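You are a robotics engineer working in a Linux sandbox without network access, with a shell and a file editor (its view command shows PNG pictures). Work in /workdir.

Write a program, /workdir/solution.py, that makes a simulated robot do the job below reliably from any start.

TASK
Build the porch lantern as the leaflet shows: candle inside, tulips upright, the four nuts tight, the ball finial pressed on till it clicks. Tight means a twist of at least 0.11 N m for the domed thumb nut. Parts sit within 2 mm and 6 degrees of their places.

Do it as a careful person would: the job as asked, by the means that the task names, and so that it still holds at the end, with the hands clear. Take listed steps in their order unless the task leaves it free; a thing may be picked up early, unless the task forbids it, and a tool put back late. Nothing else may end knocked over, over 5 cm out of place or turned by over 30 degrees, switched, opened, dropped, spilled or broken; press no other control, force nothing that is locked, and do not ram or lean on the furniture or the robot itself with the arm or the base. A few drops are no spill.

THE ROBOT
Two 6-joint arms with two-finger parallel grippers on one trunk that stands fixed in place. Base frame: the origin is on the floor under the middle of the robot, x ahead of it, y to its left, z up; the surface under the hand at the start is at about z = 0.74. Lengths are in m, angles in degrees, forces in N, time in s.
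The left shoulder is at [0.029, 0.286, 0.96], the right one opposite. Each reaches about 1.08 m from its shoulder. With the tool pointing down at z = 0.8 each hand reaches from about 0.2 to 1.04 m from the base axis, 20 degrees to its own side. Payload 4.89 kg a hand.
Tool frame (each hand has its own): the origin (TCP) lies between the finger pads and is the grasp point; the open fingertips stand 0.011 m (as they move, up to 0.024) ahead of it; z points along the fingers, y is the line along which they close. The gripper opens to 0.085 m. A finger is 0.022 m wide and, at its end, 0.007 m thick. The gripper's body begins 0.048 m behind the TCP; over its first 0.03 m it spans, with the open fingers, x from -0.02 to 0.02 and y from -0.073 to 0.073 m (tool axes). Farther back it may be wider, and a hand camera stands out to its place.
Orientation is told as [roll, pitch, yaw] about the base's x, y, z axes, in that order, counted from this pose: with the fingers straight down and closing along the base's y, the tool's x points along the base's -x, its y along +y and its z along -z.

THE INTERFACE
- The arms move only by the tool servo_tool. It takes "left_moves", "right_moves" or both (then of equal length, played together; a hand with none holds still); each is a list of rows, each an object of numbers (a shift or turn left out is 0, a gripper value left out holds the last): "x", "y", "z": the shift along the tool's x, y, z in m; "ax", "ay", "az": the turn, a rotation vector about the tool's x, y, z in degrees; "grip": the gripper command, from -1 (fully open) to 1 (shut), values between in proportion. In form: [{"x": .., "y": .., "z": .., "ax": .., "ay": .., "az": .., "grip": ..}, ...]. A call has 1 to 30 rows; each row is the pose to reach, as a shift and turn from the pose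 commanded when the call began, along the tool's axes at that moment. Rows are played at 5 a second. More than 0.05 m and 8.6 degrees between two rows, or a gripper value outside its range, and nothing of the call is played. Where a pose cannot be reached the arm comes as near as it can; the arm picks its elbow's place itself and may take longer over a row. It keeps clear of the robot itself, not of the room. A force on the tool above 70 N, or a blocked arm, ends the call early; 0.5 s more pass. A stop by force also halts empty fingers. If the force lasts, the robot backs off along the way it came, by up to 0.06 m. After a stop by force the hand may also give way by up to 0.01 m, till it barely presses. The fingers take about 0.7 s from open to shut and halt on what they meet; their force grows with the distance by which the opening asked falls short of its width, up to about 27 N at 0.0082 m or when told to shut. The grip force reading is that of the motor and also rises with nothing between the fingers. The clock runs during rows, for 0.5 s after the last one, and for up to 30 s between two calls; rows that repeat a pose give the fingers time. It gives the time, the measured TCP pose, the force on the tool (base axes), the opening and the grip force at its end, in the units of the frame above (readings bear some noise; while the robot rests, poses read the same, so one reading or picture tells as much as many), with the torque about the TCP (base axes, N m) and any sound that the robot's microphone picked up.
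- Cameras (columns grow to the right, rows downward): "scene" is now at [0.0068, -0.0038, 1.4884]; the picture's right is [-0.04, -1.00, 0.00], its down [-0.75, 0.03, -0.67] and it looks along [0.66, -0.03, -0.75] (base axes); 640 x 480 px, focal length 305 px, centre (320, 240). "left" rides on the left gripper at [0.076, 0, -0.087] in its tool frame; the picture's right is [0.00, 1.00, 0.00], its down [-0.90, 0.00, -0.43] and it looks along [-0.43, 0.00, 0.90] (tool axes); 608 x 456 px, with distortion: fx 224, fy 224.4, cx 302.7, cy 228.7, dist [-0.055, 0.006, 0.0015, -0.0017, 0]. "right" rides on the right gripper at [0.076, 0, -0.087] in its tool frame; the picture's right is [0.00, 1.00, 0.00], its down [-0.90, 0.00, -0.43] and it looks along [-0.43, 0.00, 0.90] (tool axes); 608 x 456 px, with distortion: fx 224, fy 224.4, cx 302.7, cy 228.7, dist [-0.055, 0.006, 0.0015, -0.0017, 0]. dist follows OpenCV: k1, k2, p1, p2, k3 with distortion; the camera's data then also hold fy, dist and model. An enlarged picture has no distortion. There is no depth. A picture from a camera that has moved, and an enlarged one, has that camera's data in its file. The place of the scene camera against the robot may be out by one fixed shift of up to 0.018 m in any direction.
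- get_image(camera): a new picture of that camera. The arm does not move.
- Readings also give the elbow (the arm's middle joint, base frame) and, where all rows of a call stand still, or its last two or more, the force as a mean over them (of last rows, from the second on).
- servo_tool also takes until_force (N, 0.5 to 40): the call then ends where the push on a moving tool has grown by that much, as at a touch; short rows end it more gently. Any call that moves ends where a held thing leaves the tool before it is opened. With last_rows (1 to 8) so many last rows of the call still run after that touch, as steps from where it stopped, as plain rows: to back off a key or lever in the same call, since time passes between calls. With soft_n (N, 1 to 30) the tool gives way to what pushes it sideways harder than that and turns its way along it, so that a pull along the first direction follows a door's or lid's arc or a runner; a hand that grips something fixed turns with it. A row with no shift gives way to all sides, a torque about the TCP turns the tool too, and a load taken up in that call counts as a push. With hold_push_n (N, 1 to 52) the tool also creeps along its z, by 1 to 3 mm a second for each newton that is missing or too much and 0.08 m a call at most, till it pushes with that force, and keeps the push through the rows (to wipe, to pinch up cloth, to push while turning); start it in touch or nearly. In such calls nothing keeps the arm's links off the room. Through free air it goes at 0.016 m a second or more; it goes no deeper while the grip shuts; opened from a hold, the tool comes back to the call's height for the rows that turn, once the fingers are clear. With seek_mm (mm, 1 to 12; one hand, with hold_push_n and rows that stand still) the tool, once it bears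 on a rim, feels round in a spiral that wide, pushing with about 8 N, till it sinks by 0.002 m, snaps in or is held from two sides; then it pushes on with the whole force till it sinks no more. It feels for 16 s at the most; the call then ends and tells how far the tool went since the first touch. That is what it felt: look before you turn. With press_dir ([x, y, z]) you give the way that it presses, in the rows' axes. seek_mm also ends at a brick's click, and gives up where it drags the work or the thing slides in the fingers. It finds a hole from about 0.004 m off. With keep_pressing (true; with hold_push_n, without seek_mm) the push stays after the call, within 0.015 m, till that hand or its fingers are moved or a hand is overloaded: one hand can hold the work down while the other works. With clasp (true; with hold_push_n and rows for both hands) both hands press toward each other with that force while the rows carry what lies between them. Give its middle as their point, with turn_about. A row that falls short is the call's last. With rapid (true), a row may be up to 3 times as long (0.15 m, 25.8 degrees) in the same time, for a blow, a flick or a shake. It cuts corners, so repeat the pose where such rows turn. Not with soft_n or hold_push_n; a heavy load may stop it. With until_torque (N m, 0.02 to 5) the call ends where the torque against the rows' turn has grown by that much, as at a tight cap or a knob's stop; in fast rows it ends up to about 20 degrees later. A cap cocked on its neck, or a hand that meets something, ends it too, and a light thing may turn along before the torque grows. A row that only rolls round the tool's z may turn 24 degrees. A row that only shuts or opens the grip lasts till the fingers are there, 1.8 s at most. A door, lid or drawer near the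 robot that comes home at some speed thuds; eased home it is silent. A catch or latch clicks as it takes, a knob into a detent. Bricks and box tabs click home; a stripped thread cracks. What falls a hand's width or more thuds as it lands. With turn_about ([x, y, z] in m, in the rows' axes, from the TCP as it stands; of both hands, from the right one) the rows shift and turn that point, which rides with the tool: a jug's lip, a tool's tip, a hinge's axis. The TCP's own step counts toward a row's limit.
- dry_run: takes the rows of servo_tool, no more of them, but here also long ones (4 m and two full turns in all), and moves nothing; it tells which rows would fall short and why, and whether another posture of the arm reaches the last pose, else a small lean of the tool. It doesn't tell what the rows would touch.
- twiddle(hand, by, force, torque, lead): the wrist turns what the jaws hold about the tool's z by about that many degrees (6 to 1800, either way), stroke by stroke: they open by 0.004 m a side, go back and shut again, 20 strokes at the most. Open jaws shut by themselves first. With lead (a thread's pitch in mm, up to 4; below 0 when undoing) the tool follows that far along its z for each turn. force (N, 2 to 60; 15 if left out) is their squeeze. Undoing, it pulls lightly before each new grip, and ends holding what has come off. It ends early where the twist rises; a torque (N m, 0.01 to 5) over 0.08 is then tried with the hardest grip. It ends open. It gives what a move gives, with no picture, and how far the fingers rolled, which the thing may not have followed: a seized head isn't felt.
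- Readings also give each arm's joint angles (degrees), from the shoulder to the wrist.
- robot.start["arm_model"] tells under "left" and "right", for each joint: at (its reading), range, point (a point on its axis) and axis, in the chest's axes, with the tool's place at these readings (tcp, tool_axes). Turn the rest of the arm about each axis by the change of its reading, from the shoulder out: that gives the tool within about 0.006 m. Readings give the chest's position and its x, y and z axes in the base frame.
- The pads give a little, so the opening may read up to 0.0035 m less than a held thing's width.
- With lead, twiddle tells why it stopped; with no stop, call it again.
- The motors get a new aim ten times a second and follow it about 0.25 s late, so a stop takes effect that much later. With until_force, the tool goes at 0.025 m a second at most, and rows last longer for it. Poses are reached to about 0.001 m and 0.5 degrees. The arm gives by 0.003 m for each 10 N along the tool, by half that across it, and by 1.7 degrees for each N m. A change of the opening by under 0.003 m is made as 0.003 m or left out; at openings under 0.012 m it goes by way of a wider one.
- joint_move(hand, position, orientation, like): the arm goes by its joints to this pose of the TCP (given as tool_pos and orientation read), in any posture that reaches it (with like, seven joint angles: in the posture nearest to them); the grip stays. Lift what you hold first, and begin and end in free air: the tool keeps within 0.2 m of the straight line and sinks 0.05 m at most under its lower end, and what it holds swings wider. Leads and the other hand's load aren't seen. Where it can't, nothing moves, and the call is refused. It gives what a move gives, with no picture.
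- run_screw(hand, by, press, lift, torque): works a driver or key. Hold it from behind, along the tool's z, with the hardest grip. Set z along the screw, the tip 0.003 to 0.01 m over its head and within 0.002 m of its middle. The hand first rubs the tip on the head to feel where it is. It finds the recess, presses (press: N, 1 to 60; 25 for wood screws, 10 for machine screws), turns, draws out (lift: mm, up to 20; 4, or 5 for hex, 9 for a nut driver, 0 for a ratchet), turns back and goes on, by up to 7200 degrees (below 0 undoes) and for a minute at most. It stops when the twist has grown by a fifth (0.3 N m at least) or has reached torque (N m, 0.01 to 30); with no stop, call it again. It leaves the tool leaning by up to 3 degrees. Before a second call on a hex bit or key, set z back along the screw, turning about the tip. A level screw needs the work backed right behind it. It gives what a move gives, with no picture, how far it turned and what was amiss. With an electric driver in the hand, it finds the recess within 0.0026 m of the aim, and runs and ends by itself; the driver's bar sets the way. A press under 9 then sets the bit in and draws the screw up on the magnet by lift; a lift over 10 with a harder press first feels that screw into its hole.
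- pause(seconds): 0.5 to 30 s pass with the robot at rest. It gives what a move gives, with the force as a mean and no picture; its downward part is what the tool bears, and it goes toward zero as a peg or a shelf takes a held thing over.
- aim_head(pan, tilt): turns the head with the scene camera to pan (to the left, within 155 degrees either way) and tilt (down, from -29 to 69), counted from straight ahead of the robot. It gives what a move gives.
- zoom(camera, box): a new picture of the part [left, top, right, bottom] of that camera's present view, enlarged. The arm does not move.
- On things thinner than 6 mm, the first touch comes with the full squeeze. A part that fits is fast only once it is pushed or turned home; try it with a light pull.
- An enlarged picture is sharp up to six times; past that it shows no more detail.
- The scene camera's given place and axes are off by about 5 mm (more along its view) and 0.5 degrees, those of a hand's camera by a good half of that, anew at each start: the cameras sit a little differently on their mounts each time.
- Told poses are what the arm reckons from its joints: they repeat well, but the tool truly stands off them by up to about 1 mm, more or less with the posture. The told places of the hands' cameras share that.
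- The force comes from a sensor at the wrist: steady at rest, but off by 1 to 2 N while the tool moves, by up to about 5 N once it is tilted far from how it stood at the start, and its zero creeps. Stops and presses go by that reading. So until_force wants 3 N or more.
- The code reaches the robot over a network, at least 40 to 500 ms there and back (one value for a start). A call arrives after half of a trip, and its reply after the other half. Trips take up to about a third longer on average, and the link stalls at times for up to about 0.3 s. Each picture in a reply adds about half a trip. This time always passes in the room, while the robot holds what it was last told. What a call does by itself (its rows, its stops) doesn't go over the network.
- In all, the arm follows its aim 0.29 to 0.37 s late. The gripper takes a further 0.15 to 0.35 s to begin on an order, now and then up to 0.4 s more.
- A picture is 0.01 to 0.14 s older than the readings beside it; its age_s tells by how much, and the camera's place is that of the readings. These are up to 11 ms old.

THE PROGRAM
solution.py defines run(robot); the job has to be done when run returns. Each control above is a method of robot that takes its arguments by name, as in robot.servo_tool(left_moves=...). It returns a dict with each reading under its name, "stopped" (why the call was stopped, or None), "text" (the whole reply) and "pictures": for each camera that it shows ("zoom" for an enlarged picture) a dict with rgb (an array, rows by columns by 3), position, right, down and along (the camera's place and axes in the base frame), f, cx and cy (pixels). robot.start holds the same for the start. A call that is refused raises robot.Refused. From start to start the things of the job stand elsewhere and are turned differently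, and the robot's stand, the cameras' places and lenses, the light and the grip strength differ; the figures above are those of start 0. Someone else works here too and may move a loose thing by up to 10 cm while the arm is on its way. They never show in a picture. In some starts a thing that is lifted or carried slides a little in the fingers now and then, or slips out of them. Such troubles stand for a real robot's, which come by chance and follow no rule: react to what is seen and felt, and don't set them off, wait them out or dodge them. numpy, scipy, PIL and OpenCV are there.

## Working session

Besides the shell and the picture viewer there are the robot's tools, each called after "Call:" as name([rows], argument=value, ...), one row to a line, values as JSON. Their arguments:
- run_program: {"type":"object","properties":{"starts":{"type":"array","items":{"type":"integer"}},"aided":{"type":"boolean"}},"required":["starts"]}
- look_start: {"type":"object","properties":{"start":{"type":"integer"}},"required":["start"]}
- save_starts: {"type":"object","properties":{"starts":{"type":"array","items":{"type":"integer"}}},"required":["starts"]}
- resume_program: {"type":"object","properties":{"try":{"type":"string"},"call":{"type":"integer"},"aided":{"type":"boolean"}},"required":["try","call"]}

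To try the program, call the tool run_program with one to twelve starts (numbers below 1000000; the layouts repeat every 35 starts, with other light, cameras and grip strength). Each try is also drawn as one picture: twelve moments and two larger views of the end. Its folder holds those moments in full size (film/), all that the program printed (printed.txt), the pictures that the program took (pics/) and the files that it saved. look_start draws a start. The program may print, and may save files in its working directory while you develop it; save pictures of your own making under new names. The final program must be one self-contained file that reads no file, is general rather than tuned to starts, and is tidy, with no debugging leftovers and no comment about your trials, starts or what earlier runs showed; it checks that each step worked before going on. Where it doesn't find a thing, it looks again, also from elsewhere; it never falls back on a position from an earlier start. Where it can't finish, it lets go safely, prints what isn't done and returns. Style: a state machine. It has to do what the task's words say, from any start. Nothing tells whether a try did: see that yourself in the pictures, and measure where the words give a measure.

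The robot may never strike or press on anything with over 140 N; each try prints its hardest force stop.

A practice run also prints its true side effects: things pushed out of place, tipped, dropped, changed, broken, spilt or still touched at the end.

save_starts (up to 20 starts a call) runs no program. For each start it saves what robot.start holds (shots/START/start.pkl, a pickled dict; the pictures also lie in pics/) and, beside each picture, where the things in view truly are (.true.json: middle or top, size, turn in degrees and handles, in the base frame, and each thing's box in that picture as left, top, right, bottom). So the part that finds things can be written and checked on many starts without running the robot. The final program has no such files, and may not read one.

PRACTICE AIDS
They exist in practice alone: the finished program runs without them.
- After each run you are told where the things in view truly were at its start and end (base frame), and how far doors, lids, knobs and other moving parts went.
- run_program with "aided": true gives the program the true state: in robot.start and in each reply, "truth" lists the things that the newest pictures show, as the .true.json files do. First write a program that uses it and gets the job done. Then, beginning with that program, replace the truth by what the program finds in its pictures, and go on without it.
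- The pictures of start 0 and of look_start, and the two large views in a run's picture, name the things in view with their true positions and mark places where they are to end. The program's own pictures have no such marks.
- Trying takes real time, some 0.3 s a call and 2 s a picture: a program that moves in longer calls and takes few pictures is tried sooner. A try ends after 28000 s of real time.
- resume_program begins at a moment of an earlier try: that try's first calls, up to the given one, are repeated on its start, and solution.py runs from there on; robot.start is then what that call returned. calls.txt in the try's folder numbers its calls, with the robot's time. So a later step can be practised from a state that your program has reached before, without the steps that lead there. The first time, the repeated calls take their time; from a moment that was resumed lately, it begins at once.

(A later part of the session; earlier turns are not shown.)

```bash
cd /workdir && cat src/e_bench.py src/g_plan.py
```

```text
# ---------------------------------------------------------------- what stands where

TABLE_GUESS = 741.0
KIT = {FRAME: 1, PANEL: 4, POST: 4, ROOF: 1, CANDLE: 1, HOLDER: 1, FINIAL: 1, NUT: 4}
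SMALL = (NUT, FINIAL)
STANDS = {POST: POST_PEG, PANEL: PANEL_RACK, FRAME: FRAME_RESTS}
SURE, PLAUSIBLE = 0.55, 0.42     # merits of a fit

# Seen from the mat: the table, the walls on the left and behind, and the cabinet on the left wall.
ROOM = [box((-230, 600), (-900, 720), (-60, -MAT_THICKNESS)), box((-1200, 600), (715, 900), (-60, 1200)),
        box((570, 700), (-1200, 900), (-60, 1200)), box((-860, -435), (562, 720), (240, 560))]
UNSEEN = box((-220, 220), (-450, 450), (0, ROD_TOP + 10))


@dataclass(eq=False)
class Thing:
    shape: Shape
    T: np.ndarray

    @property
    def middle(self):
        return apply(self.T, self.shape.middle)

    @property
    def tilt(self):
        return angle_between(self.T[:3, 2], Z)

    @property
    def bottom(self):
        return float(apply(self.T, self.shape.corners)[:, 2].min())

    @property
    def top(self):
        return float(apply(self.T, self.shape.corners)[:, 2].max())


def resting(shape, tilt, heading, spin=0.0, lift=0.0):
    """The part tipped by `tilt` toward `heading`, with its middle over the origin and its bottom at `lift`."""
    axes = turn(Z, heading) @ turn(Y, tilt) @ turn(Z, spin)
    T = pose(-axes @ shape.middle, axes)
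    return shifted(T, (lift - Thing(shape, T).bottom) * Z)


LYING = {FINIAL: 83.5, ROOF: 131.0}


def stances(shape, fallen):
    """The ways in which a part may rest: as laid out, or after a fall."""
    lying = LYING.get(shape, 90.0)
    if shape in SMALL:
        return [resting(shape, lying, h) for h in range(0, 360, 20)] + [resting(shape, 0, 0)]
    if not fallen or shape.name == "base":
        period, step = min(shape.spin, 180 if shape is PANEL else 90), 15 if shape is POST else 5
        lifts = (0, 12) if shape is FRAME else (0,)
        return [resting(shape, 0, h, lift=lift) for h in range(0, max(period, 1), step) for lift in lifts]
    if shape is FRAME:
        return [resting(shape, 10, h, spin) for h in range(0, 360, 45) for spin in range(0, 90, 6)]
    step, spin = (15, 0) if shape in (HOLDER, CANDLE, ROOF) else (5, 90 if shape is PANEL else 0)
    out = [resting(shape, lying, h, spin) for h in range(0, 180 if shape in (POST, PANEL) else 360, step)]
    return out + ([resting(shape, 180, 0)] if shape is HOLDER else [])


def grid(xs, ys, step):
    return np.mgrid[xs[0]:xs[1] + 1:step, ys[0]:ys[1] + 1:step, 0:1].reshape(3, -1).T.astype(float)


def look_alikes(shape, T):
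    """Other poses that a rough search can't tell from this one."""
    about = lambda R, centre: pose(centre - R @ centre, R)
    thing = Thing(shape, T)
    if shape is POST:
        turns = [T @ level(0, 0, 0, a) for a in (90, 180, 270)]
        flips = [P @ about(turn(X, 180), shape.middle) for P in [T] + turns] if thing.tilt > 45 else []
        return turns + flips
    if shape in (NUT, HOLDER) and thing.tilt > 40:
        return [T @ about(turn(X, 180), shape.middle)]
    return []


def best_of(fits):
    return max(fits, key=lambda f: f.merit, default=Fit(None))


def step_for(shape):
    """How finely a search has to comb the bench for a part."""
    return 3 if shape in SMALL or shape in (POST, PANEL) else 5


def unspun(shape, T):
    """A round part's pose with its y axis level."""
    if shape.spin or abs(T[2, 2]) > 0.9999:
        return T
    across = unit(np.cross(Z, T[:3, 2]))
    return pose(T[:3, 3], np.column_stack([np.cross(across, T[:3, 2]), across, T[:3, 2]]))


class Bench:
    def __init__(self):
        self.mat = None
        self.leaflet = None
        self.fixtures = []
        self.base = None
        self.fitted = []        # Things with their poses in the base's frame
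        self.loose = []
        self.lost = []          # Things that are no longer where they were last seen
        self.surveyed = False

    def on_mat(self, points, margin=0.0):
        return (np.abs(apply(inverse(self.mat), points)[..., :2]) < np.array(MAT_HALF) - margin).all(axis=-1)

    def floor(self, points, margin=0.0):
        return self.mat[2, 3] - MAT_THICKNESS * ~self.on_mat(points, margin)

    def on_floor(self, points):
        return np.c_[points[:, :2], self.floor(points)]

    def everywhere(self, step, beyond=80):
        x, y = np.array(MAT_HALF) + beyond
        return self.on_floor(apply(self.mat, grid((-x, x), (-y, y), step)))

    def around(self, point, radius, step):
        return self.on_floor(point + grid((-radius, radius), (-radius, radius), step))

    def lantern(self):
        """The base with all that is on it, as one shape."""
        shape = Shape("base", "wood", 90)
        shape.add(BASE, np.eye(4))
        shape.filling = BASE.filling
        for thing in self.fitted:
            shape.add(thing.shape, thing.T)
        return shape

    def lantern_parts(self):
        if self.base is None:
            return []
        return [(BASE.solids, self.base)] + [(t.shape.solids, self.base @ t.T) for t in self.fitted]

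    def surroundings(self, without=None):
        """Everything off the lantern, but for the bench's top."""
        leaflet = [] if self.leaflet is None else [(LEAFLET.solids, self.leaflet)]
        return self.fixtures + leaflet + [(t.shape.solids, t.T) for t in self.loose if t is not without]

    def things(self, without=None):
        return self.surroundings(without) + self.lantern_parts()

    def room(self):
        """The mat, the table, the walls and the robot's plinth; before the survey also all the space that the kit may take."""
        return [(MAT.solids + ROOM + ([] if self.surveyed else [UNSEEN]), self.mat), (PLINTH, np.eye(4))]

    def screens(self, without=None):
        return [(solids, T, 0.5) for solids, T in self.things(without)]

    def skyline(self):
        """The height that nothing of the kit reaches over."""
        return max([self.base[2, 3] + ROD_TOP] + [Thing(t.shape, self.base @ t.T).top for t in self.fitted])

    def free_spots(self, thing):
        """Spots on the mat with room round them, the handiest first."""
        spots = self.everywhere(15, -30 - thing.shape.radius / 2)
        room = np.full(len(spots), 200.0)
        for solids, T in self.things(thing):
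            for solid, height in itertools.product(solids, (5, 40)):
                room = np.minimum(room, solid.distance(apply(inverse(T), spots + height * Z)))
        worth = np.minimum(room - thing.shape.radius, 55) - 0.03 * np.linalg.norm(spots - thing.middle, axis=1)
        out = []
        while len(out) < 8 and worth.max() > 0:
            out.append(spots[np.argmax(worth)])
            worth[np.linalg.norm(spots - out[-1], axis=1) < 50] = -1
        return out

    def missing(self, shape):
        return KIT[shape] - sum(t.shape is shape for t in self.loose + self.fitted)

    def is_free(self, shape, T, without=None):
        others = [(solids, P) for solids, P in self.things(without) if solids not in STANDS.values()]
        return not others or Bodies([(shape.solids, T)]).clearance(Bodies(others), 0) > -3.5

    def is_resting(self, shape, T, fallen):
        thing = Thing(shape, T)
        if shape in SMALL and not (thing.tilt < 12 or abs(thing.tilt - 90) < 30 or fallen):
            return False
        height = thing.bottom - self.floor(thing.middle)
        return -4 - MAT_THICKNESS * (thing.tilt > 5) < height < (16 if shape is FRAME or fallen else 11)

    def rests(self, shape, T):
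        """The poses near T in which a part rests squarely or leans off the mat's edge, each with its slack in tilt."""
        thing = Thing(shape, T)
        tilt = min((0.0, LYING.get(shape, 90.0), 180.0), key=lambda t: abs(t - thing.tilt))
        heading = np.degrees(np.arctan2(T[1, 2], T[0, 2]))
        axes = swing(T[:3, 2], turn(Z, heading) @ turn(Y, tilt) @ Z) @ T[:3, :3]
        if shape.spin and 0 < tilt < 180:
            axes = axes @ turn(Z, wrap(signed_angle(axes[:, 1], np.cross(Z, axes[:, 2]), axes[:, 2]), 90))

        def landed(axes, floor):
            P = pose(thing.middle - axes @ shape.middle, axes)
            return shifted(P, (floor - Thing(shape, P).bottom) * Z)

        top, corners = self.mat[2, 3], apply(landed(axes, 0), shape.corners)
        feet, out = corners[corners[:, 2] < 1.5], []
        if self.on_mat(thing.middle, -4):
            out.append((landed(axes, top + 12 * (shape is FRAME and thing.bottom > top + 6)), 0.1))
        if not self.on_mat(feet, 3).any():
            out.append((landed(axes, top - MAT_THICKNESS), 0.1))
        local = apply(inverse(self.mat), thing.middle)
        side = int(np.argmax(np.abs(local[:2]) - MAT_HALF))
        outward = np.sign(local[side]) * self.mat[:3, side]
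        beyond = (feet - self.mat[:3, 3]) @ outward - MAT_HALF[side]
        if beyond.min() < 10 and beyond.max() > max(MAT_THICKNESS, -0.4 * beyond.min()):
            lean = min(math.degrees(math.asin(MAT_THICKNESS / beyond.max())), 30.0)
            P = landed(turn(cross(Z, outward), lean) @ axes, top - MAT_THICKNESS)
            crown = (T - P)[:3, 2] * shape.middle[2] * (1, 1, 0)
            out += [(shifted(P, side * crown), 4.0) for side in ((0, 1, -1) if norm(crown) > 2 else (0,))]
        return out

    def refine(self, views, shape, T, others, reach=3.0):
        """The best fit near a rough pose; resting on the bench is likelier than leaning on something else."""
        def rested(P, slack, reach):
            foot = shape.corners[np.argmin(apply(P, shape.corners)[:, 2])] if slack > 1 else None
            return fit(views, shape, P, (6, 6, 0.15, slack, slack, 10), reach, others, foot)

        def attempt(guess, reach):
            free = fit(views, shape, guess, (6, 6, 4, 3, 3, 6) if shape.radius > 55 else (6, 6, 5, 9, 9, 12), reach, others)
            corners = apply(free.T, shape.corners)
            free.score -= 0.1 if np.min(corners[:, 2] - self.floor(corners, 3)) > -2.5 else 0.3
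            return best_of([free] + [rested(*rest, reach) for P in (guess, free.T) for rest in self.rests(shape, P)])

        best = attempt(T, reach)
        if best.merit > 0.25:
            best = best_of([best] + [attempt(P, 1.0 if shape is POST else 3.0) for P in look_alikes(shape, best.T)])
        best.T = unspun(shape, best.T)
        return best

    def sightings(self, views, shape, places, step, wanted, fallen, without=None):
        """Fits of a shape that could be real parts and aren't known yet, the best first."""
        screens = self.screens(without)
        for solids, T in self.things(without):
            for solid in solids:
                places = places[solid.distance(apply(inverse(T), places + 8 * Z)) > -1] if solids not in STANDS.values() else places
        rough = scan(views, shape, stances(shape, fallen), places, step, 3 * wanted + 4, screens)
        fits = [fit(views, shape, T, (6, 6, 3, 1, 1, 8), step + 1.0, screens) for T in rough]
        fits = [f for f in sorted(fits, key=lambda f: -f.merit) if f.merit > 0.2 and self.is_free(shape, f.T, without)]
        good = []
        for first in fits:
            near = [f for f in good if norm(apply(f.T, shape.middle) - apply(first.T, shape.middle)) < 9]
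            if len(good) < 2 * wanted + 2 and len(near) < 2 and all(gap(f.T, first.T)[1] > 20 for f in near):
                good.append(self.refine(views, shape, first.T, screens))
        good = [f for f in good if f.merit > PLAUSIBLE and self.is_resting(shape, f.T, fallen)]
        return sorted(good, key=lambda f: -f.merit)

    def search(self, views, shape, places, step, wanted=1, fallen=False):
        """Adds up to `wanted` parts of a shape that the views show."""
        found = []
        for best in self.sightings(views, shape, places, step, wanted, fallen) if wanted else []:
            if len(found) < wanted and self.is_free(shape, best.T) and not self.is_other_kind(views, shape, best):
                found.append(self.add(shape, best.T))
                log(f"found a {shape.name} at {found[-1].middle.round(1)}, tilt {found[-1].tilt:.0f}, merit {best.merit:.2f}")
        return found

    def add(self, shape, T):
        thing = Thing(shape, T)
        self.loose.append(thing)
        if not self.surveyed and shape in STANDS:
            self.fixtures.append((STANDS[shape], T))
        return thing

    def lose(self, thing):
        if thing in self.loose:
            self.loose.remove(thing)
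        self.lost.append(thing)

    def verify(self, views):
        """Finds the lantern anew, and gives up the places of loose parts that the views don't bear out."""
        for thing in list(self.loose):
            best = fit(views, thing.shape, thing.T, (3, 3, 0.5, 1, 1, 5), 4.0, self.screens(thing))
            note("verify", thing.shape.name, thing.middle, best.score, best.colour, best.count)
            if best.count >= 25 and best.merit < PLAUSIBLE:
                log(f"the {thing.shape.name} is gone from {thing.middle.round()}")
                self.lose(thing)
            elif best.count >= 25 and gap(best.T, thing.T)[0] > 2:
                thing.T = best.T
        if any(view.inside(view.project(apply(self.base, (0, 0, PLATE)))[0], 60) for view in views):
            best = self.fit_lantern(views, 6.0)
            found = best.T if best.score > 0.5 else self.search_base(views, self.around(self.base[:3, 3], 130, 6), 6)
            if found is not None:
                self.place_base(found)

    def fit_lantern(self, views, reach, cover=()):
        screens = [(solids, T, 0.5) for solids, T in self.surroundings()] + list(cover)
        lantern = self.lantern()
        best = fit(views, lantern, self.base, (reach, reach, 0.1, 0.02, 0.02, reach), reach, screens)
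        note("lantern", desc(inverse(self.base) @ best.T), best.score, best.colour, best.count)
        keep(views, [(lantern, best.T)], screens)
        return best

    def place_base(self, T, point=np.zeros(3)):
        """Takes over a fit of the lantern, made level without shifting the given point of it sideways."""
        base = level(0, 0, self.mat[2, 3], yaw_of(self.base) + wrap(yaw_of(T) - yaw_of(self.base), 90))
        point = apply(base, point)
        self.base = shifted(base, (T[:3, 3] + swing(Z, T[:3, 2]) @ (point - base[:3, 3]) - point) * (1, 1, 0))

    def is_other_kind(self, views, shape, best):
        """Nuts and the finial are alike from afar."""
        other = {NUT: FINIAL, FINIAL: NUT}.get(shape)
        if other is None or not self.missing(other):
            return False
        rivals = self.sightings(views, other, self.around(apply(best.T, shape.middle), 10, 2), 2, 1, False)
        return best_of(rivals).merit > best.merit + 0.03

    def search_base(self, views, places, step):
        shape = self.lantern()
        rough = scan(views, shape, stances(shape, False), places, step, 6)
        best = best_of(fit(views, shape, T, (8, 8, 6, 0.1, 0.1, 5), step + 2.0) for T in rough)
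        return best.T if best.merit > PLAUSIBLE else None

    def find_leaflet(self, views):
        turned = [level(70, 0, 0, yaw_of(self.mat) + yaw) for yaw in range(-24, 25, 4)]
        places = apply(self.mat, grid((80, 320), (-250, 250), 12) - MAT_THICKNESS * Z)
        best = best_of(fit(views, LEAFLET, T, (30, 30, 8, 0.5, 0.5, 8), 20)
                       for T in scan(views, LEAFLET, turned, places, 12, 3))
        self.leaflet = best.T if best.score > 0.25 else None

    def refine_mat(self, views):
        """Corrects the head camera's rough idea of the mat, and of the leaflet with it."""
        turned = [level(0, 0, 0, yaw_of(self.mat) + yaw) for yaw in range(-4, 5, 2)]
        rough = scan(views, MAT, turned, self.mat[:3, 3] + grid((-70, 70), (-70, 70), 7), 7, 3)
        best = best_of(fit(views, MAT, T, (20, 20, 0.1, 0.01, 0.01, 3), 10) for T in rough + [self.mat])
        if best.merit < 0.25:
            raise Trouble("the mat's edges are not in sight")
        if self.leaflet is not None:
            self.leaflet = best.T @ inverse(self.mat) @ self.leaflet
        self.mat = best.T

# ---------------------------------------------------------------- grips and places

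SEAT = PLATE - RECESS
POST_TOP = SEAT + POST_LENGTH
DECK = POST_TOP + FRAME_THICKNESS
BACK = 50.0         # the last, straight stretch of the way to a part


@dataclass(eq=False)
class Slot:
    shape: Shape
    T: np.ndarray       # the part's seat in the base's frame
    entry: float        # how far over its seat the part first meets the lantern
    sunk: float = 2.5   # a part that gets down to this height has found its place


def leaflet_order():
    """The steps of the leaflet; each is a list of places that may be filled in any order."""
    all_round = lambda shape, T, *depths: [Slot(shape, level(0, 0, 0, 90 * k) @ T, *depths) for k in range(4)]
    return [[Slot(HOLDER, level(0, 0, SEAT), RECESS, 1.6)],
            [Slot(CANDLE, level(0, 0, SEAT + 2.8), 15)],
            all_round(POST, level(50, 50, SEAT), ROD_TOP - SEAT, 1.6),
            all_round(PANEL, level(0, 50, PLATE), POST_TOP - PLATE),
            [Slot(FRAME, level(0, 0, POST_TOP), ROD_TOP - POST_TOP)],
            all_round(NUT, level(50, 50, DECK), ROD_TOP - DECK, 7.5),
            [Slot(ROOF, level(0, 0, DECK - 8), 8, 3.5)],
            [Slot(FINIAL, level(0, 0, DECK - 8 + 53.2), 9.0, 7.0)]]


@dataclass
class Hold:
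    """Where the fingers take a kind of part."""
    width: float
    gape: float         # the opening on the way in and out
    height: float       # where the fingers' middle line crosses the part's axis
    depth: float        # how far the fingertips reach past that point
    least_depth: float
    leans: tuple = (0, 15, 30)      # of the fingers to the part's axis, for fitting it; above 0 the camera is low
    aside: tuple = (0,)


HOLDS = {HOLDER: Hold(43.8, 60, 14, 8, 2), CANDLE: Hold(38, 54, 36, 14, 3, (0, 15)),
         POST: Hold(22.2, 36, 104, 20, 1.5, (0, 15, 30, -15, -30)),
         PANEL: Hold(5.2, 20, 100, 20, 8, (0, 15, 30, 45, -15, -30)),
         FRAME: Hold(35, 50, 10, 16, 5, (0,), (49.5, -49.5)), NUT: Hold(16.2, 27, 10, 7, 0.5, (0,)),
         ROOF: Hold(17.9, 32, 50, 9, 4), FINIAL: Hold(21, 32, 18.5, 9, 3.5)}


@dataclass
class Grip:
    T: np.ndarray       # the tool's pose in the part's frame
    width: float
    gape: float


def grips(thing, leans, floor):
    """Ways to take a part as it rests, with the fingertips just off the floor."""
    hold, round_grip = HOLDS[thing.shape], thing.shape.spin == 0 or thing.shape is ROOF
    spins = range(0, 360, 15 if round_grip and thing.tilt < 45 else 180 if thing.shape is PANEL else 90)
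    out = []
    for lean, spin, aside in itertools.product(leans, spins, hold.aside):
        axes = upright(spin) @ turn(Y, -lean)
        across, closing, along = (thing.T[:3, :3] @ axes)[2]
        if along > -0.35 or abs(closing) > 0.45:
            continue
        height, cosine, sine = hold.height, np.cos(np.radians(lean)), abs(np.sin(np.radians(lean)))
        for _ in range(2):
            centre = turn(Z, spin) @ (0, aside, height)
            room = apply(thing.T, centre)[2] - floor - 1.0 - 11 * abs(across) - (hold.width / 2 + 7) * abs(closing)
            depth = min(hold.depth - (11 * sine if thing.shape is ROOF else 0), room / -along)
            if abs(lean) < 75 and thing.shape is not FRAME:
                height = max(hold.height, 1.0 + depth * cosine + 11 * sine)
        if depth >= hold.least_depth:
            out.append(Grip(pose(centre + (depth - fingertip(hold.width)) * axes[:, 2], axes), hold.width, hold.gape))
    return out


def end_grips(thing, floor):
    """Ways to take a small lying part by its two ends."""
    out, length = [], 2 * thing.shape.middle[2]
    heading = np.degrees(np.arctan2(thing.T[1, 2], thing.T[0, 2]))
    for lean, side in itertools.product((0, 20, -20, 38, -38), (-90, 90)):
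        axes = upright(heading + side) @ turn(Y, -lean)
        depth = (thing.middle[2] - floor - 1.0 - 11 * abs(axes[2, 0])) / -axes[2, 2]
        T = pose(thing.middle + (depth - fingertip(length)) * axes[:, 2], axes)
        out.append(Grip(inverse(thing.T) @ T, length, length + 13))
    return out


def spun(shape, T, step=15):
    """All the poses that put a part in the same place."""
    return [T @ level(0, 0, 0, spin) for spin in range(0, 360, shape.spin or step)]


@dataclass
class Plan:
    arm: Arm
    thing: Thing
    grip: Grip
    goal: np.ndarray        # the part's pose when it is let go
    slot: Slot = None       # None if the part is only set down, to be taken anew
    worth: float = 0.0


class Planner:
    """Chooses the arm, the grip and the way to put a part, so that nothing is touched."""

    def __init__(self, station, thing):
        self.station, self.bench, self.thing, self.hold = station, station.bench, thing, HOLDS[thing.shape]
        things, room = self.bench.things(thing), self.bench.room()
        self.things, self.room = Bodies(things), Bodies(room)
        self.all = {arm: Bodies(things + room + station.other(arm).parts(station.other(arm).home)) for arm in station.arms}

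    def ease(self, arm, grip, part, back=0.0):
        """How well a hand keeps clear at the part, on its way there and while it lifts the part; None if it doesn't."""
        T, bottom = part @ grip.T, Thing(self.thing.shape, part).bottom
        hand = lambda P, sweep=None: Bodies(arm.hand(P, grip.gape), sweep)
        if hand(T).clearance(self.room, 0.3, 0.3) < 0.3 or hand(T).clearance(self.things, 1.0, 1.0) < 1.0:
            return None
        rise, raised = max(self.bench.skyline() + 16 - bottom, 60) * Z, shifted(T, 6 * Z)
        space = hand(raised, rise).clearance(self.things, 10.0, 2.0)
        if back and T[2, 2] > -0.999:
            space = hand(raised, -back * T[:3, 2]).clearance(self.things, space, 2.0)
            space = hand(moved(T, z=-back), rise).clearance(self.things, space, 2.0)
        if space < 2.0:
            return None
        for P in (T, moved(T, z=-back), shifted(T, rise)):
            links = arm.links(P)
            if links is None or Bodies(links + [(WRIST, P)]).clearance(self.all[arm], 16.0, 16.0) < 16.0:
                return None
        across = max(0.0, arm.sign * (self.bench.mat[1, 3] - T[1, 3]))
        return space - abs(arm.chain.solve(T)[0][5]) / 120 - norm((T[:3, 3] - arm.chain.points[0])[:2]) / 200 - across / 50

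    def takes(self, arms, leans, T=None):
        """The clear grips with their worth, the best first; with no leans, those by the ends."""
        thing, out = self.thing if T is None else Thing(self.thing.shape, T), []
        floor = float(self.bench.floor(thing.middle + circle(14, 0, count=8)).max())
        for arm, grip in itertools.product(arms, grips(thing, leans, floor) if leans else end_grips(thing, floor)):
            ease = self.ease(arm, grip, thing.T, BACK)
            if ease is not None:
                out.append((ease, arm, grip))
        return sorted(out, key=lambda take: -take[0])

    def puts(self, arm, grip, goals):
        """The part's goal poses that are clear for a grip, with their worth, the best first."""
        eases = [(self.ease(arm, grip, goal), goal) for goal in goals]
        return sorted((put for put in eases if put[0] is not None), key=lambda put: -put[0])

    def fitting(self, arms, slot):
        """A plan that takes the part straight to its slot."""
        if self.thing.tilt > 40:
            return None
        best = None
        for lean in self.hold.leans:
            plans = []
            for ease, arm, grip in self.takes(arms, [lean]):
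                if len(plans) < 8 and (slot.shape.spin or all(plan.arm is not arm for plan in plans)):
                    for more, goal in self.puts(arm, grip, spun(slot.shape, self.bench.base @ slot.T))[:1]:
                        plans.append(Plan(arm, self.thing, grip, goal, slot, ease + more - abs(lean) / 3))
            best = max(filter(None, plans + [best]), key=lambda plan: plan.worth, default=None)
            if best and best.worth > 5:
                break
        return best

    def raising_leans(self):
        """The leans with which a lying part can be stood up, the best first."""
        return (-65, -72) if self.thing.shape is ROOF else (-55, -62, 40, -48, -68, 33)

    def setting_down(self, arm, grip, tilt):
        """A pose on a free spot of the mat in which a held part can be left, and taken again for its next move."""
        shape, arms = self.thing.shape, self.station.arms
        for spot in self.bench.free_spots(self.thing):
            rests = [shifted(resting(shape, tilt, heading), spot) for heading in range(0, 360, 30)]
            for ease, goal in self.puts(arm, grip, rests):
                again = self.takes(arms, self.raising_leans()[:1] if tilt else [0], goal)
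                if again and again[0][0] > 0:
                    return ease, goal
        return None

    def staging(self, arms):
        """A plan that stands the part up on a free spot or, where it is too cramped for that, moves it there."""
        lying = LYING.get(self.thing.shape, 90.0)
        if self.thing.tilt < 40:
            rounds = [((0, 15, -15, 30, -30), 0.0)]
        elif self.thing.tilt > 150:
            rounds = [((135, -135, 125, -125, 145, -145), lying)]
        else:
            rounds = [((lean,), 0.0) for lean in self.raising_leans()]
            rounds += [((lean, -lean), lying) for lean in (90, 75, 105, 120)]
            rounds += [((), lying)] * (self.thing.shape in SMALL)
        for rank, (leans, tilt) in enumerate(rounds):
            for ease, arm, grip in self.takes(arms, leans)[:4]:
                put = self.setting_down(arm, grip, tilt)
                if put:
                    return Plan(arm, self.thing, grip, put[1], None, ease + put[0] - 100 - 3 * rank)
        return None

    def plan(self, arms, slot):
        return self.fitting(arms, slot) or self.staging(arms)
```

Call:
run_program(starts=[22,4,13,5], aided=true)

```text
start 22: the program ran to its end; ended at 2056 s after 607 calls; force stops 0; side effects: none; picture: runs/024_start22/film.png
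truly, at the start (base frame, m): lantern base middle [0.554, -0.05, 0.828], turned 180.0 degrees; candle holder middle [0.497, -0.33, 0.758], turned 162.0 degrees; battery candle middle [0.42, 0.026, 0.776], turned 110.0 degrees; grooved corner post middle [0.595, 0.08, 0.809], turned -90.0 degrees; tulip panel middle [0.57, -0.2, 0.807], turned -90.0 degrees; grooved corner post middle [0.675, 0.08, 0.809], turned -90.0 degrees; tulip panel middle [0.615, -0.2, 0.807], turned -90.0 degrees; grooved corner post middle [0.595, 0.14, 0.809], turned 0.0 degrees; tulip panel middle [0.66, -0.2, 0.807], turned -90.0 degrees; grooved corner post middle [0.675, 0.14, 0.809], turned 0.0 degrees; tulip panel middle [0.705, -0.2, 0.807], turned -90.0 degrees; lantern top frame middle [0.67, 0.255, 0.766], turned -90.0 degrees; lantern roof middle [0.758, -0.362, 0.779], turned -41.0 degrees; domed thumb nut middle [0.538, -0.245, 0.756], turned -53.0 degrees; domed thumb nut middle [0.669, 0.018, 0.756], turned 45.0 degrees; domed thumb nut middle [0.548, 0.136, 0.756], turned 80.0 degrees
truly, at the end (base frame, m): lantern base middle [0.551, -0.05, 0.828], turned 179.0 degrees; candle holder middle [0.551, -0.05, 0.776], turned 177.0 degrees; battery candle middle [0.551, -0.05, 0.801], turned 126.0 degrees; grooved corner post middle [0.602, 0.0, 0.827], turned 179.0 degrees; tulip panel middle [0.601, -0.051, 0.828], turned -91.0 degrees; grooved corner post middle [0.502, 0.001, 0.827], turned -91.0 degrees; tulip panel middle [0.55, -0.099, 0.828], turned 179.0 degrees; grooved corner post middle [0.6, -0.1, 0.827], turned 89.0 degrees; tulip panel middle [0.551, 0.001, 0.828], turned 179.0 degrees; grooved corner post middle [0.5, -0.099, 0.827], turned -1.0 degrees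; tulip panel middle [0.501, -0.048, 0.828], turned -91.0 degrees; lantern top frame middle [0.551, -0.05, 0.892], turned -91.0 degrees; lantern roof middle [0.552, -0.05, 0.92], turned -1.0 degrees; domed thumb nut middle [0.501, -0.099, 0.907], turned -17.0 degrees; domed thumb nut middle [0.502, 0.001, 0.907], turned -18.0 degrees; domed thumb nut middle [0.601, -0.101, 0.907], turned -17.0 degrees
the lantern is built

start 4: the program ran to its end; ended at 1080 s after 409 calls; force stops 0; side effects: none; picture: runs/024_start4/film.png
truly, at the start (base frame, m): lantern base middle [0.552, -0.043, 0.828], turned 80.0 degrees; candle holder middle [0.658, -0.382, 0.755], turned 162.0 degrees; battery candle middle [0.382, -0.283, 0.78], turned -175.0 degrees; grooved corner post middle [0.488, 0.095, 0.809], turned -90.0 degrees; tulip panel middle [0.464, -0.185, 0.807], turned -90.0 degrees; grooved corner post middle [0.568, 0.096, 0.809], turned -90.0 degrees; tulip panel middle [0.509, -0.185, 0.807], turned -90.0 degrees; grooved corner post middle [0.488, 0.155, 0.809], turned 0.0 degrees; tulip panel middle [0.554, -0.184, 0.807], turned -90.0 degrees; grooved corner post middle [0.568, 0.156, 0.809], turned 0.0 degrees; tulip panel middle [0.599, -0.184, 0.807], turned -90.0 degrees; lantern top frame middle [0.563, 0.271, 0.766], turned -90.0 degrees; lantern roof middle [0.566, -0.347, 0.78], turned 19.0 degrees; domed thumb nut middle [0.388, 0.288, 0.756], turned -82.0 degrees; domed thumb nut middle [0.383, 0.047, 0.756], turned -127.0 degrees; domed thumb nut middle [0.614, 0.062, 0.756], turned 90.0 degrees
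truly, at the end (base frame, m): lantern base middle [0.554, -0.042, 0.828], turned 79.0 degrees; candle holder middle [0.554, -0.041, 0.776], turned 178.0 degrees; battery candle middle [0.553, -0.041, 0.801], turned -171.0 degrees; grooved corner post middle [0.612, -0.002, 0.827], turned 167.0 degrees; tulip panel middle [0.602, -0.052, 0.828], turned -101.0 degrees; grooved corner post middle [0.514, 0.018, 0.827], turned -101.0 degrees; tulip panel middle [0.563, 0.008, 0.828], turned 169.0 degrees; grooved corner post middle [0.593, -0.1, 0.827], turned 79.0 degrees; tulip panel middle [0.543, -0.091, 0.828], turned 169.0 degrees; grooved corner post middle [0.495, -0.081, 0.827], turned -12.0 degrees; tulip panel middle [0.505, -0.032, 0.828], turned -101.0 degrees; lantern top frame middle [0.553, -0.041, 0.892], turned -101.0 degrees; lantern roof middle [0.566, -0.347, 0.78], turned 19.0 degrees; domed thumb nut middle [0.383, 0.232, 0.759], turned -113.0 degrees; domed thumb nut middle [0.383, 0.047, 0.756], turned -127.0 degrees; domed thumb nut middle [0.614, 0.062, 0.756], turned 90.0 degrees
solution.py:1845: UserWarning: Gimbal lock detected. Setting third angle to zero since it is not possible to uniquely determine all angles.
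  return state()
locate: no clear way for the left arm
set_down: servo_tool was refused: row 9 steps farther than a row can; nothing moved
set_down: servo_tool was refused: row 7 steps farther than a row can; nothing moved
set_down: servo_tool was refused: row 7 steps farther than a row can; nothing moved
set_down: servo_tool was refused: row 7 steps farther than a row can; nothing moved
set_down: servo_tool was refused: row 7 steps farther than a row can; nothing moved
set_down: servo_tool was refused: row 7 steps farther than a row can; nothing moved
set_down: servo_tool was refused: row 7 steps farther than a row can; nothing moved
set_down: servo_tool was refused: row 7 steps farther than a row can; nothing moved
set_down: no clear way for the right arm
not done: nut, nut, nut, roof, finial

start 13: the program ran to its end; ended at 1283 s after 464 calls; force stops 0; side effects: none; picture: runs/024_start13/film.png
truly, at the start (base frame, m): lantern base middle [0.421, -0.051, 0.828], turned -114.0 degrees; candle holder middle [0.402, -0.434, 0.757], turned 3.0 degrees; battery candle middle [0.278, -0.267, 0.78], turned -5.0 degrees; grooved corner post middle [0.396, 0.07, 0.809], turned -91.0 degrees; tulip panel middle [0.367, -0.209, 0.807], turned -91.0 degrees; grooved corner post middle [0.476, 0.069, 0.809], turned -91.0 degrees; tulip panel middle [0.412, -0.21, 0.807], turned -91.0 degrees; grooved corner post middle [0.396, 0.13, 0.809], turned -1.0 degrees; tulip panel middle [0.457, -0.211, 0.807], turned -91.0 degrees; grooved corner post middle [0.476, 0.129, 0.809], turned -1.0 degrees; tulip panel middle [0.502, -0.211, 0.807], turned -91.0 degrees; lantern top frame middle [0.473, 0.244, 0.766], turned -91.0 degrees; lantern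 roof middle [0.533, -0.423, 0.78], turned 33.0 degrees; domed thumb nut middle [0.282, 0.038, 0.756], turned 73.0 degrees; domed thumb nut middle [0.246, 0.203, 0.756], turned 24.0 degrees; domed thumb nut middle [0.344, 0.185, 0.756], turned 60.0 degrees
truly, at the end (base frame, m): lantern base middle [0.423, -0.05, 0.828], turned -115.0 degrees; candle holder middle [0.424, -0.05, 0.776], turned 115.0 degrees; grooved corner post middle [0.489, -0.026, 0.827], turned 155.0 degrees; tulip panel middle [0.469, -0.071, 0.828], turned -115.0 degrees; grooved corner post middle [0.399, 0.016, 0.827], turned -115.0 degrees; tulip panel middle [0.444, -0.005, 0.828], turned 155.0 degrees; grooved corner post middle [0.448, -0.116, 0.827], turned 65.0 degrees; tulip panel middle [0.402, -0.095, 0.828], turned 155.0 degrees; grooved corner post middle [0.357, -0.074, 0.827], turned -25.0 degrees; tulip panel middle [0.378, -0.029, 0.828], turned -115.0 degrees; lantern top frame middle [0.423, -0.05, 0.892], turned -115.0 degrees; lantern roof middle [0.533, -0.423, 0.78], turned 33.0 degrees; domed thumb nut middle [0.32, 0.012, 0.756], turned 0.0 degrees; domed thumb nut middle [0.49, -0.026, 0.907], turned 154.0 degrees; domed thumb nut middle [0.278, 0.104, 0.756], turned -179.0 degrees; ball finial middle [0.273, -0.133, 0.759], turned 77.0 degrees
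locate: servo_tool was refused: row 12 steps farther than a row can; nothing moved
set_down: the right arm stopped in row 16 (right hand): the held thing left the tool; the commanded pose is now the measured one
set_down: the right arm stopped in row 6 (right hand): the held thing left the tool; the commanded pose is now the measured one
locate: no clear way for the left arm
solution.py:1845: UserWarning: Gimbal lock detected. Setting third angle to zero since it is not possible to uniquely determine all angles.
  return state()
locate: the nut is not where it was
locate: no clear way for the left arm
recover: no clear way for the left arm
locate: no clear way for the left arm
recover: no clear way for the left arm
locate: no clear way for the left arm
recover: no clear way for the left arm
locate: no clear way for the left arm
recover: no clear way for the left arm
finish: no clear way for the left arm
not done: nut, nut, nut, roof, finial

start 5: the program ran to its end; ended at 230 s after 94 calls; force stops 0; side effects: none; picture: runs/024_start5/film.png
truly, at the start (base frame, m): lantern base middle [0.775, 0.046, 0.828], turned -76.0 degrees; candle holder middle [0.716, -0.329, 0.758], turned -20.0 degrees; battery candle middle [0.54, -0.221, 0.78], turned -30.0 degrees; grooved corner post middle [0.698, 0.17, 0.809], turned -91.0 degrees; tulip panel middle [0.67, -0.11, 0.807], turned -91.0 degrees; grooved corner post middle [0.778, 0.169, 0.809], turned -91.0 degrees; tulip panel middle [0.715, -0.111, 0.807], turned -91.0 degrees; grooved corner post middle [0.699, 0.23, 0.809], turned -1.0 degrees; tulip panel middle [0.76, -0.111, 0.807], turned -91.0 degrees; grooved corner post middle [0.779, 0.229, 0.809], turned -1.0 degrees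; tulip panel middle [0.805, -0.112, 0.807], turned -91.0 degrees; lantern top frame middle [0.776, 0.344, 0.766], turned -91.0 degrees; lantern roof middle [0.783, -0.247, 0.78], turned -91.0 degrees; domed thumb nut middle [0.576, 0.318, 0.756], turned -45.0 degrees; domed thumb nut middle [0.64, 0.144, 0.756], turned -51.0 degrees; domed thumb nut middle [0.683, 0.353, 0.756], turned 129.0 degrees
truly, at the end (base frame, m): lantern base middle [0.775, 0.046, 0.828], turned -76.0 degrees; candle holder middle [0.775, 0.045, 0.776], turned 9.0 degrees; battery candle middle [0.775, 0.045, 0.801], turned -16.0 degrees; grooved corner post middle [0.698, 0.17, 0.809], turned -91.0 degrees; tulip panel middle [0.67, -0.11, 0.807], turned -91.0 degrees; grooved corner post middle [0.778, 0.169, 0.809], turned -91.0 degrees; tulip panel middle [0.715, -0.111, 0.807], turned -91.0 degrees; grooved corner post middle [0.699, 0.23, 0.809], turned -1.0 degrees; tulip panel middle [0.76, -0.111, 0.807], turned -91.0 degrees; grooved corner post middle [0.779, 0.229, 0.809], turned -1.0 degrees; tulip panel middle [0.805, -0.112, 0.807], turned -91.0 degrees; lantern top frame middle [0.776, 0.344, 0.766], turned -91.0 degrees; lantern roof middle [0.783, -0.247, 0.78], turned -91.0 degrees; domed thumb nut middle [0.576, 0.318, 0.756], turned -45.0 degrees; domed thumb nut middle [0.64, 0.144, 0.756], turned -51.0 degrees; domed thumb nut middle [0.683, 0.353, 0.756], turned 129.0 degrees
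locate: no clear way for the right arm
recover: no clear way for the right arm
locate: no clear way for the right arm
recover: no clear way for the right arm
locate: no clear way for the right arm
recover: no clear way for the right arm
locate: no clear way for the right arm
recover: no clear way for the right arm
locate: no clear way for the right arm
recover: no clear way for the right arm
finish: no clear way for the right arm
not done: post, post, post, post, panel, panel, panel, panel, frame, nut, nut, nut, nut, roof, finial
```

```bash
cd /workdir; grep -v verify runs/024_start22/log.txt | grep -E "twiddle|fitted|#|push|EXTRA|grasp " | cut -c1-220 | head -120
```

```text
# found a frame at [669.6 254.5 765.4], tilt 0, merit 0.87
# found a panel at [ 659.9 -200.2  806.4], tilt 0, merit 0.85
# found a panel at [ 615.  -200.   806.4], tilt 0, merit 0.82
# found a panel at [ 569.9 -199.9  806.4], tilt 0, merit 0.76
# found a panel at [ 704.8 -200.3  806.4], tilt 0, merit 0.75
# found a post at [595.   79.6 808.3], tilt 0, merit 0.83
# found a post at [675.   79.7 808.3], tilt 0, merit 0.83
# found a post at [595.  139.5 808.3], tilt 0, merit 0.81
# found a post at [675.  139.7 808.3], tilt 0, merit 0.77
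# found a roof at [ 757.5 -362.2  779.8], tilt 12, merit 0.79
# found a candle at [419.8  25.6 775.8], tilt 18, merit 0.85
# found a holder at [ 496.5 -329.4  757.3], tilt 0, merit 0.73
# found a finial at [ 498.4 -228.8  758.3], tilt 83, merit 0.69
# found a nut at [548.1 135.4 756.5], tilt 90, merit 0.80
# found a nut at [458.2 268.9 756.5], tilt 90, merit 0.75
# found a nut at [ 538.6 -244.9  756.5], tilt 90, merit 0.74
# found a nut at [668.8  17.2 756.5], tilt 90, merit 0.68
 [49 t=144 k2] grasp holder right
  . grasp 23.2 42.8 43.8 [0.6 0.2 0.2] [ 0.26 -0.01 -0.43  0.22  0.29  0.04]
  . fitted holder [-0.5  -0.48 -1.22 -0.17  0.73  0.  ] 0.68 0.98 80 0.68 0.7
# fitted a holder
 [75 t=199 k13] grasp candle left
  . grasp 23.8 37.5 38 [-0.4 -0.6  0.7] [-0.24 -0.38  0.21  0.14 -0.13  0.24]
  . fitted candle [ 1.06  0.03 -0.45  0.59  0.15  0.  ] 0.66 0.92 80 0.66 0.68
# fitted a candle
 [99 t=247 k24] grasp post left
  . grasp 23.6 22.1 22.2 [ 0.1 -0.6  0.4] [-0.31  0.34 -0.5   0.29 -0.16  0.23]
  . fitted post [ 0.01  0.48  0.22  0.09 -0.03  0.46] 0.89 0.98 99 0.89 0.89
# fitted a post
 [119 t=292 k32] grasp post left
  . grasp 23.9 22.1 22.2 [-0.2  0.8  0.5] [-0.24  0.26  0.32 -0.33  0.03 -0.11]
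  . fitted post [-0.22 -0.41  0.33  0.01 -0.01 -0.14] 0.92 0.95 99 0.92 0.92
# fitted a post
 [141 t=343 k40] grasp post left
  . grasp 23.6 22.1 22.2 [-0.7 -0.5  0. ] [ 0.02  0.22 -0.16  0.16 -0.25  0.4 ]
  . fitted post [ 0.5   0.58  0.15  0.15 -0.09 -1.05] 0.89 1.0 98 0.89 0.9
# fitted a post
 [163 t=390 k48] grasp post left
  . grasp 23.9 22.1 22.2 [-0.5  0.1  0.6] [ 0.44 -0.09 -0.33  0.18  0.36  0.18]
  . fitted post [ 0.39  0.08  0.57 -0.16 -0.09 -0.33] 0.89 0.97 98 0.89 0.89
# fitted a post
 [187 t=446 k56] grasp panel right
  . grasp 21.7 4.8 5.2 [0.  0.1 0.4] [-0.19 -0.22 -0.03  0.01 -0.51  0.19]
  . fitted panel [-0.03  0.01  0.04  0.33  0.03 -0.07] 0.97 1.0 52 0.97 0.95
# fitted a panel
 [206 t=488 k64] grasp panel right
  . grasp 20.9 4.8 5.2 [ 0.5 -0.1  0.4] [-0.3  -0.09 -0.53 -0.07 -0.01  0.  ]
  . fitted panel [-0.03 -0.    0.18  0.21  0.03  0.14] 0.97 1.0 52 0.97 0.94
# fitted a panel
 [225 t=531 k72] grasp panel right
  . grasp 21.5 4.8 5.2 [0.1 0.3 0.5] [ 0.03 -0.17 -0.33  0.07 -0.    0.09]
  . fitted panel [ 0.02 -0.    0.16 -0.21 -0.02 -0.09] 0.99 1.0 52 0.99 0.97
# fitted a panel
 [245 t=577 k80] grasp panel right
  . grasp 21.5 4.8 5.2 [-0.2  0.2  0.2] [ 0.02  0.07  0.33  0.2  -0.01  0.21]
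  . fitted panel [ 0.    0.    0.1   0.07 -0.    0.24] 0.99 1.0 52 0.99 0.95
# fitted a panel
 [266 t=632 k88] grasp frame left
  . grasp 24.0 34.7 35 [-1.2  0.4  0.7] [-0.26  0.4  -0.42 -0.17 -0.28  0.16]
  . fitted frame [ 0.19 -0.55 -0.   -0.13 -0.01  0.13] 0.89 0.94 180 0.89 0.89
# fitted a frame
 [291 t=684 k96] grasp nut left
  . grasp 23.9 14.7 16.2 [-0.9 -1.9  1.1] [ 0.23 -0.23  0.35  0.06 -0.4   0.09]
 [307 t=722 k100] grasp nut left
  . grasp 24.1 15.6 16.2 [-0.6 -0.6  0. ] [ 0.84  0.45  0.35 -0.4   0.11 -0.  ]
  . EXTRA get_image {'taken': ''}
  . twiddle 1800 0.13 1050.0 7 None ['REL 36 base 179.0']
  . twiddle 1800 0.13 910.0 6 None ['REL -165 base 179.0']
  . twiddle 1800 0.13 181.0 4 the twist at the wrist rose to the torque asked for ['REL -11 base 179.0']
  . fitted nut [ 0.01  0.27  0.39 -0.22  0.09 -0.  ] 0.76 0.97 92 0.76 0.78
  . twiddle 25 0.2 25.0 1 None ['REL -12 base 179.0']
  . twiddle 25 0.2 7.0 2 the twist at the wrist rose to the torque asked for ['REL -16 base 179.0']
  . twiddle 15 0.13 0.0 2 the twist at the wrist rose to the torque asked for ['REL -16 base 179.0']
  . fitted nut [0.14 0.12 0.28 0.08 0.11 0.  ] 0.83 0.99 92 0.83 0.83
# fitted a nut
 [349 t=978 k111] grasp nut left
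  . grasp 24.2 14.7 16.2 [-0.8  0.1  1.1] [ 0.04 -0.19 -0.06 -0.37 -0.22 -0.1 ]
 [366 t=1020 k115] grasp nut left
  . grasp 23.4 14.7 16.2 [-1.2 -0.6  0.5] [-0.54  0.26 -0.24 -0.19 -0.3   0.2 ]
  . twiddle 1800 0.13 1050.0 7 None []
  . twiddle 1800 0.13 900.0 6 None []
  . twiddle 1800 0.13 200.0 4 the twist at the wrist rose to the torque asked for []
  . fitted nut [ 0.43 -0.29  0.31  0.19  0.09 -0.  ] 0.77 0.99 92 0.77 0.76
  . twiddle 25 0.2 6.0 2 the twist at the wrist rose to the torque asked for []
  . twiddle 25 0.2 0.0 2 the twist at the wrist rose to the torque asked for []
  . twiddle 15 0.13 0.0 2 the twist at the wrist rose to the torque asked for []
  . fitted nut [ 0.19 -0.25  0.28 -0.04  0.23  0.  ] 0.77 0.99 93 0.77 0.78
# fitted a nut
 [406 t=1278 k126] grasp nut left
  . grasp 23.9 14.7 16.2 [-0.9  1.   0.4] [-0.3  -0.07 -0.03  0.29  0.3   0.05]
 [422 t=1316 k130] grasp nut left
  . grasp 23.8 14.7 16.2 [-1.  -2.  -0.5] [ 0.26 -0.41 -0.07  0.23  0.19 -0.24]
 [438 t=1352 k134] grasp nut left
  . grasp 23.9 15.6 16.2 [-0.1 -1.  -0.2] [-0.25 -0.01  0.01  0.    0.11  0.1 ]
  . twiddle 1800 0.13 1050.0 7 None ['REL 24 base 179.0']
  . twiddle 1800 0.13 900.0 6 None ['REL -156 base 179.0']
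  . twiddle 1800 0.13 200.0 4 the twist at the wrist rose to the torque asked for ['REL -12 base 179.0']
  . fitted nut [-0.1  -0.33  0.37 -0.19  0.13 -0.  ] 0.79 0.98 93 0.79 0.79
  . twiddle 25 0.2 25.0 1 None ['REL -12 base 179.0']
  . twiddle 25 0.2 7.0 2 the twist at the wrist rose to the torque asked for ['REL -17 base 179.0']
  . twiddle 15 0.13 0.0 2 the twist at the wrist rose to the torque asked for ['REL -17 base 179.0']
  . fitted nut [-0.06 -0.19  0.13  0.06  0.2  -0.  ] 0.81 1.0 92 0.81 0.82
# fitted a nut
 [480 t=1609 k145] grasp nut right
  . grasp 23.8 14.7 16.2 [-0.6  0.4 -0.5] [-0.52 -0.36  0.04 -0.18  0.   -0.09]
 [496 t=1646 k149] grasp nut right
  . grasp 23.9 14.7 16.2 [-1.1  0.4  0.6] [ 0.31 -0.33  0.09  0.26 -0.01 -0.34]
 [512 t=1684 k153] grasp nut right
  . grasp 24.1 14.7 16.2 [-0.9 -0.3  0.5] [-0.47  0.19 -0.33  0.    0.1   0.36]
  . twiddle 1800 0.13 1060.0 7 None ['REL 28 base 180.0']
  . twiddle 1800 0.13 900.0 6 None ['REL -151 base 179.0']
  . twiddle 1800 0.13 200.0 4 the twist at the wrist rose to the torque asked for ['REL -14 base 179.0']
  . fitted nut [-0.24 -0.19  0.15  0.23  0.28  0.  ] 0.79 1.0 93 0.79 0.8
  . twiddle 25 0.2 25.0 1 None ['REL -14 base 179.0']
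  . twiddle 25 0.2 7.0 2 the twist at the wrist rose to the torque asked for ['REL -16 base 179.0']
  . twiddle 15 0.13 0.0 2 the twist at the wrist rose to the torque asked for ['REL -16 base 179.0']
  . fitted nut [-0.15 -0.14  0.31  0.16  0.21  0.  ] 0.78 1.0 92 0.78 0.79
# fitted a nut
 [552 t=1934 k164] grasp roof right
  . grasp 23.9 17.9 17.9 [-1.6 -0.1  0.4] [-0.37 -0.2   0.1   0.12  0.28  0.21]
```

```bash
cd /workdir && grep -v verify runs/024_start5/log.txt | cut -c1-200 | tail -50
```

```text
 [82 t=207 k14] carry candle right
 [83 t=212 k14] align candle right
  . held  [ 0.09 -0.05 -0.05 -0.04 -0.01  0.  ] 0.72 0.93 71 0.72 0.72
  . lantern [-0.13  0.08  0.01  0.   -0.    0.09] 0.82 0.82 497
  . align 0.93 0.48 151.16
  . held  [-0.01  0.   -0.08  0.01  0.01  0.  ] 0.81 0.93 72 0.81 0.82
  . lantern [ 0.19 -0.06  0.02  0.   -0.   -0.04] 0.83 0.87 330
  . align 0.52 0.19 25.23
 [90 t=221 k20] insert candle right
  . lower True 0.33 [0.7 0.  0. ] [0.   0.09 0.01]
 [91 t=226 k20] release candle right
 [93 t=229 k20] check candle right
  . lantern [-0.1   0.04  0.01  0.   -0.   -0.05] 0.84 0.97 257
  . fitted candle [ 0.69 -0.63 -0.25  0.55 -0.02  0.  ] 0.71 0.91 80 0.71 0.71
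# fitted a candle
 [94 t=229 k22] choose candle right
 [94 t=229 k22] locate post left
# locate: no clear way for the right arm
 [94 t=229 k22] recover post left
# recover: no clear way for the right arm
 [94 t=229 k22] recover post 
 [94 t=229 k22] choose post 
 [94 t=229 k22] locate post left
# locate: no clear way for the right arm
 [94 t=229 k22] recover post left
# recover: no clear way for the right arm
 [94 t=229 k22] recover post 
 [94 t=229 k22] choose post 
 [94 t=229 k22] locate post left
# locate: no clear way for the right arm
 [94 t=229 k22] recover post left
# recover: no clear way for the right arm
 [94 t=229 k22] recover post 
 [94 t=229 k22] choose post 
 [94 t=229 k22] locate post left
# locate: no clear way for the right arm
 [94 t=229 k22] recover post left
# recover: no clear way for the right arm
 [94 t=229 k22] recover post 
 [94 t=229 k22] choose post 
 [94 t=229 k22] locate post left
# locate: no clear way for the right arm
 [94 t=229 k22] recover post left
# recover: no clear way for the right arm
 [94 t=229 k22] recover post 
 [94 t=229 k22] choose post 
 [94 t=229 k22] finish post 
# finish: no clear way for the right arm
 [94 t=229 k22] report post 
# not done: post, post, post, post, panel, panel, panel, panel, frame, nut, nut, nut, nut, roof, finial
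```

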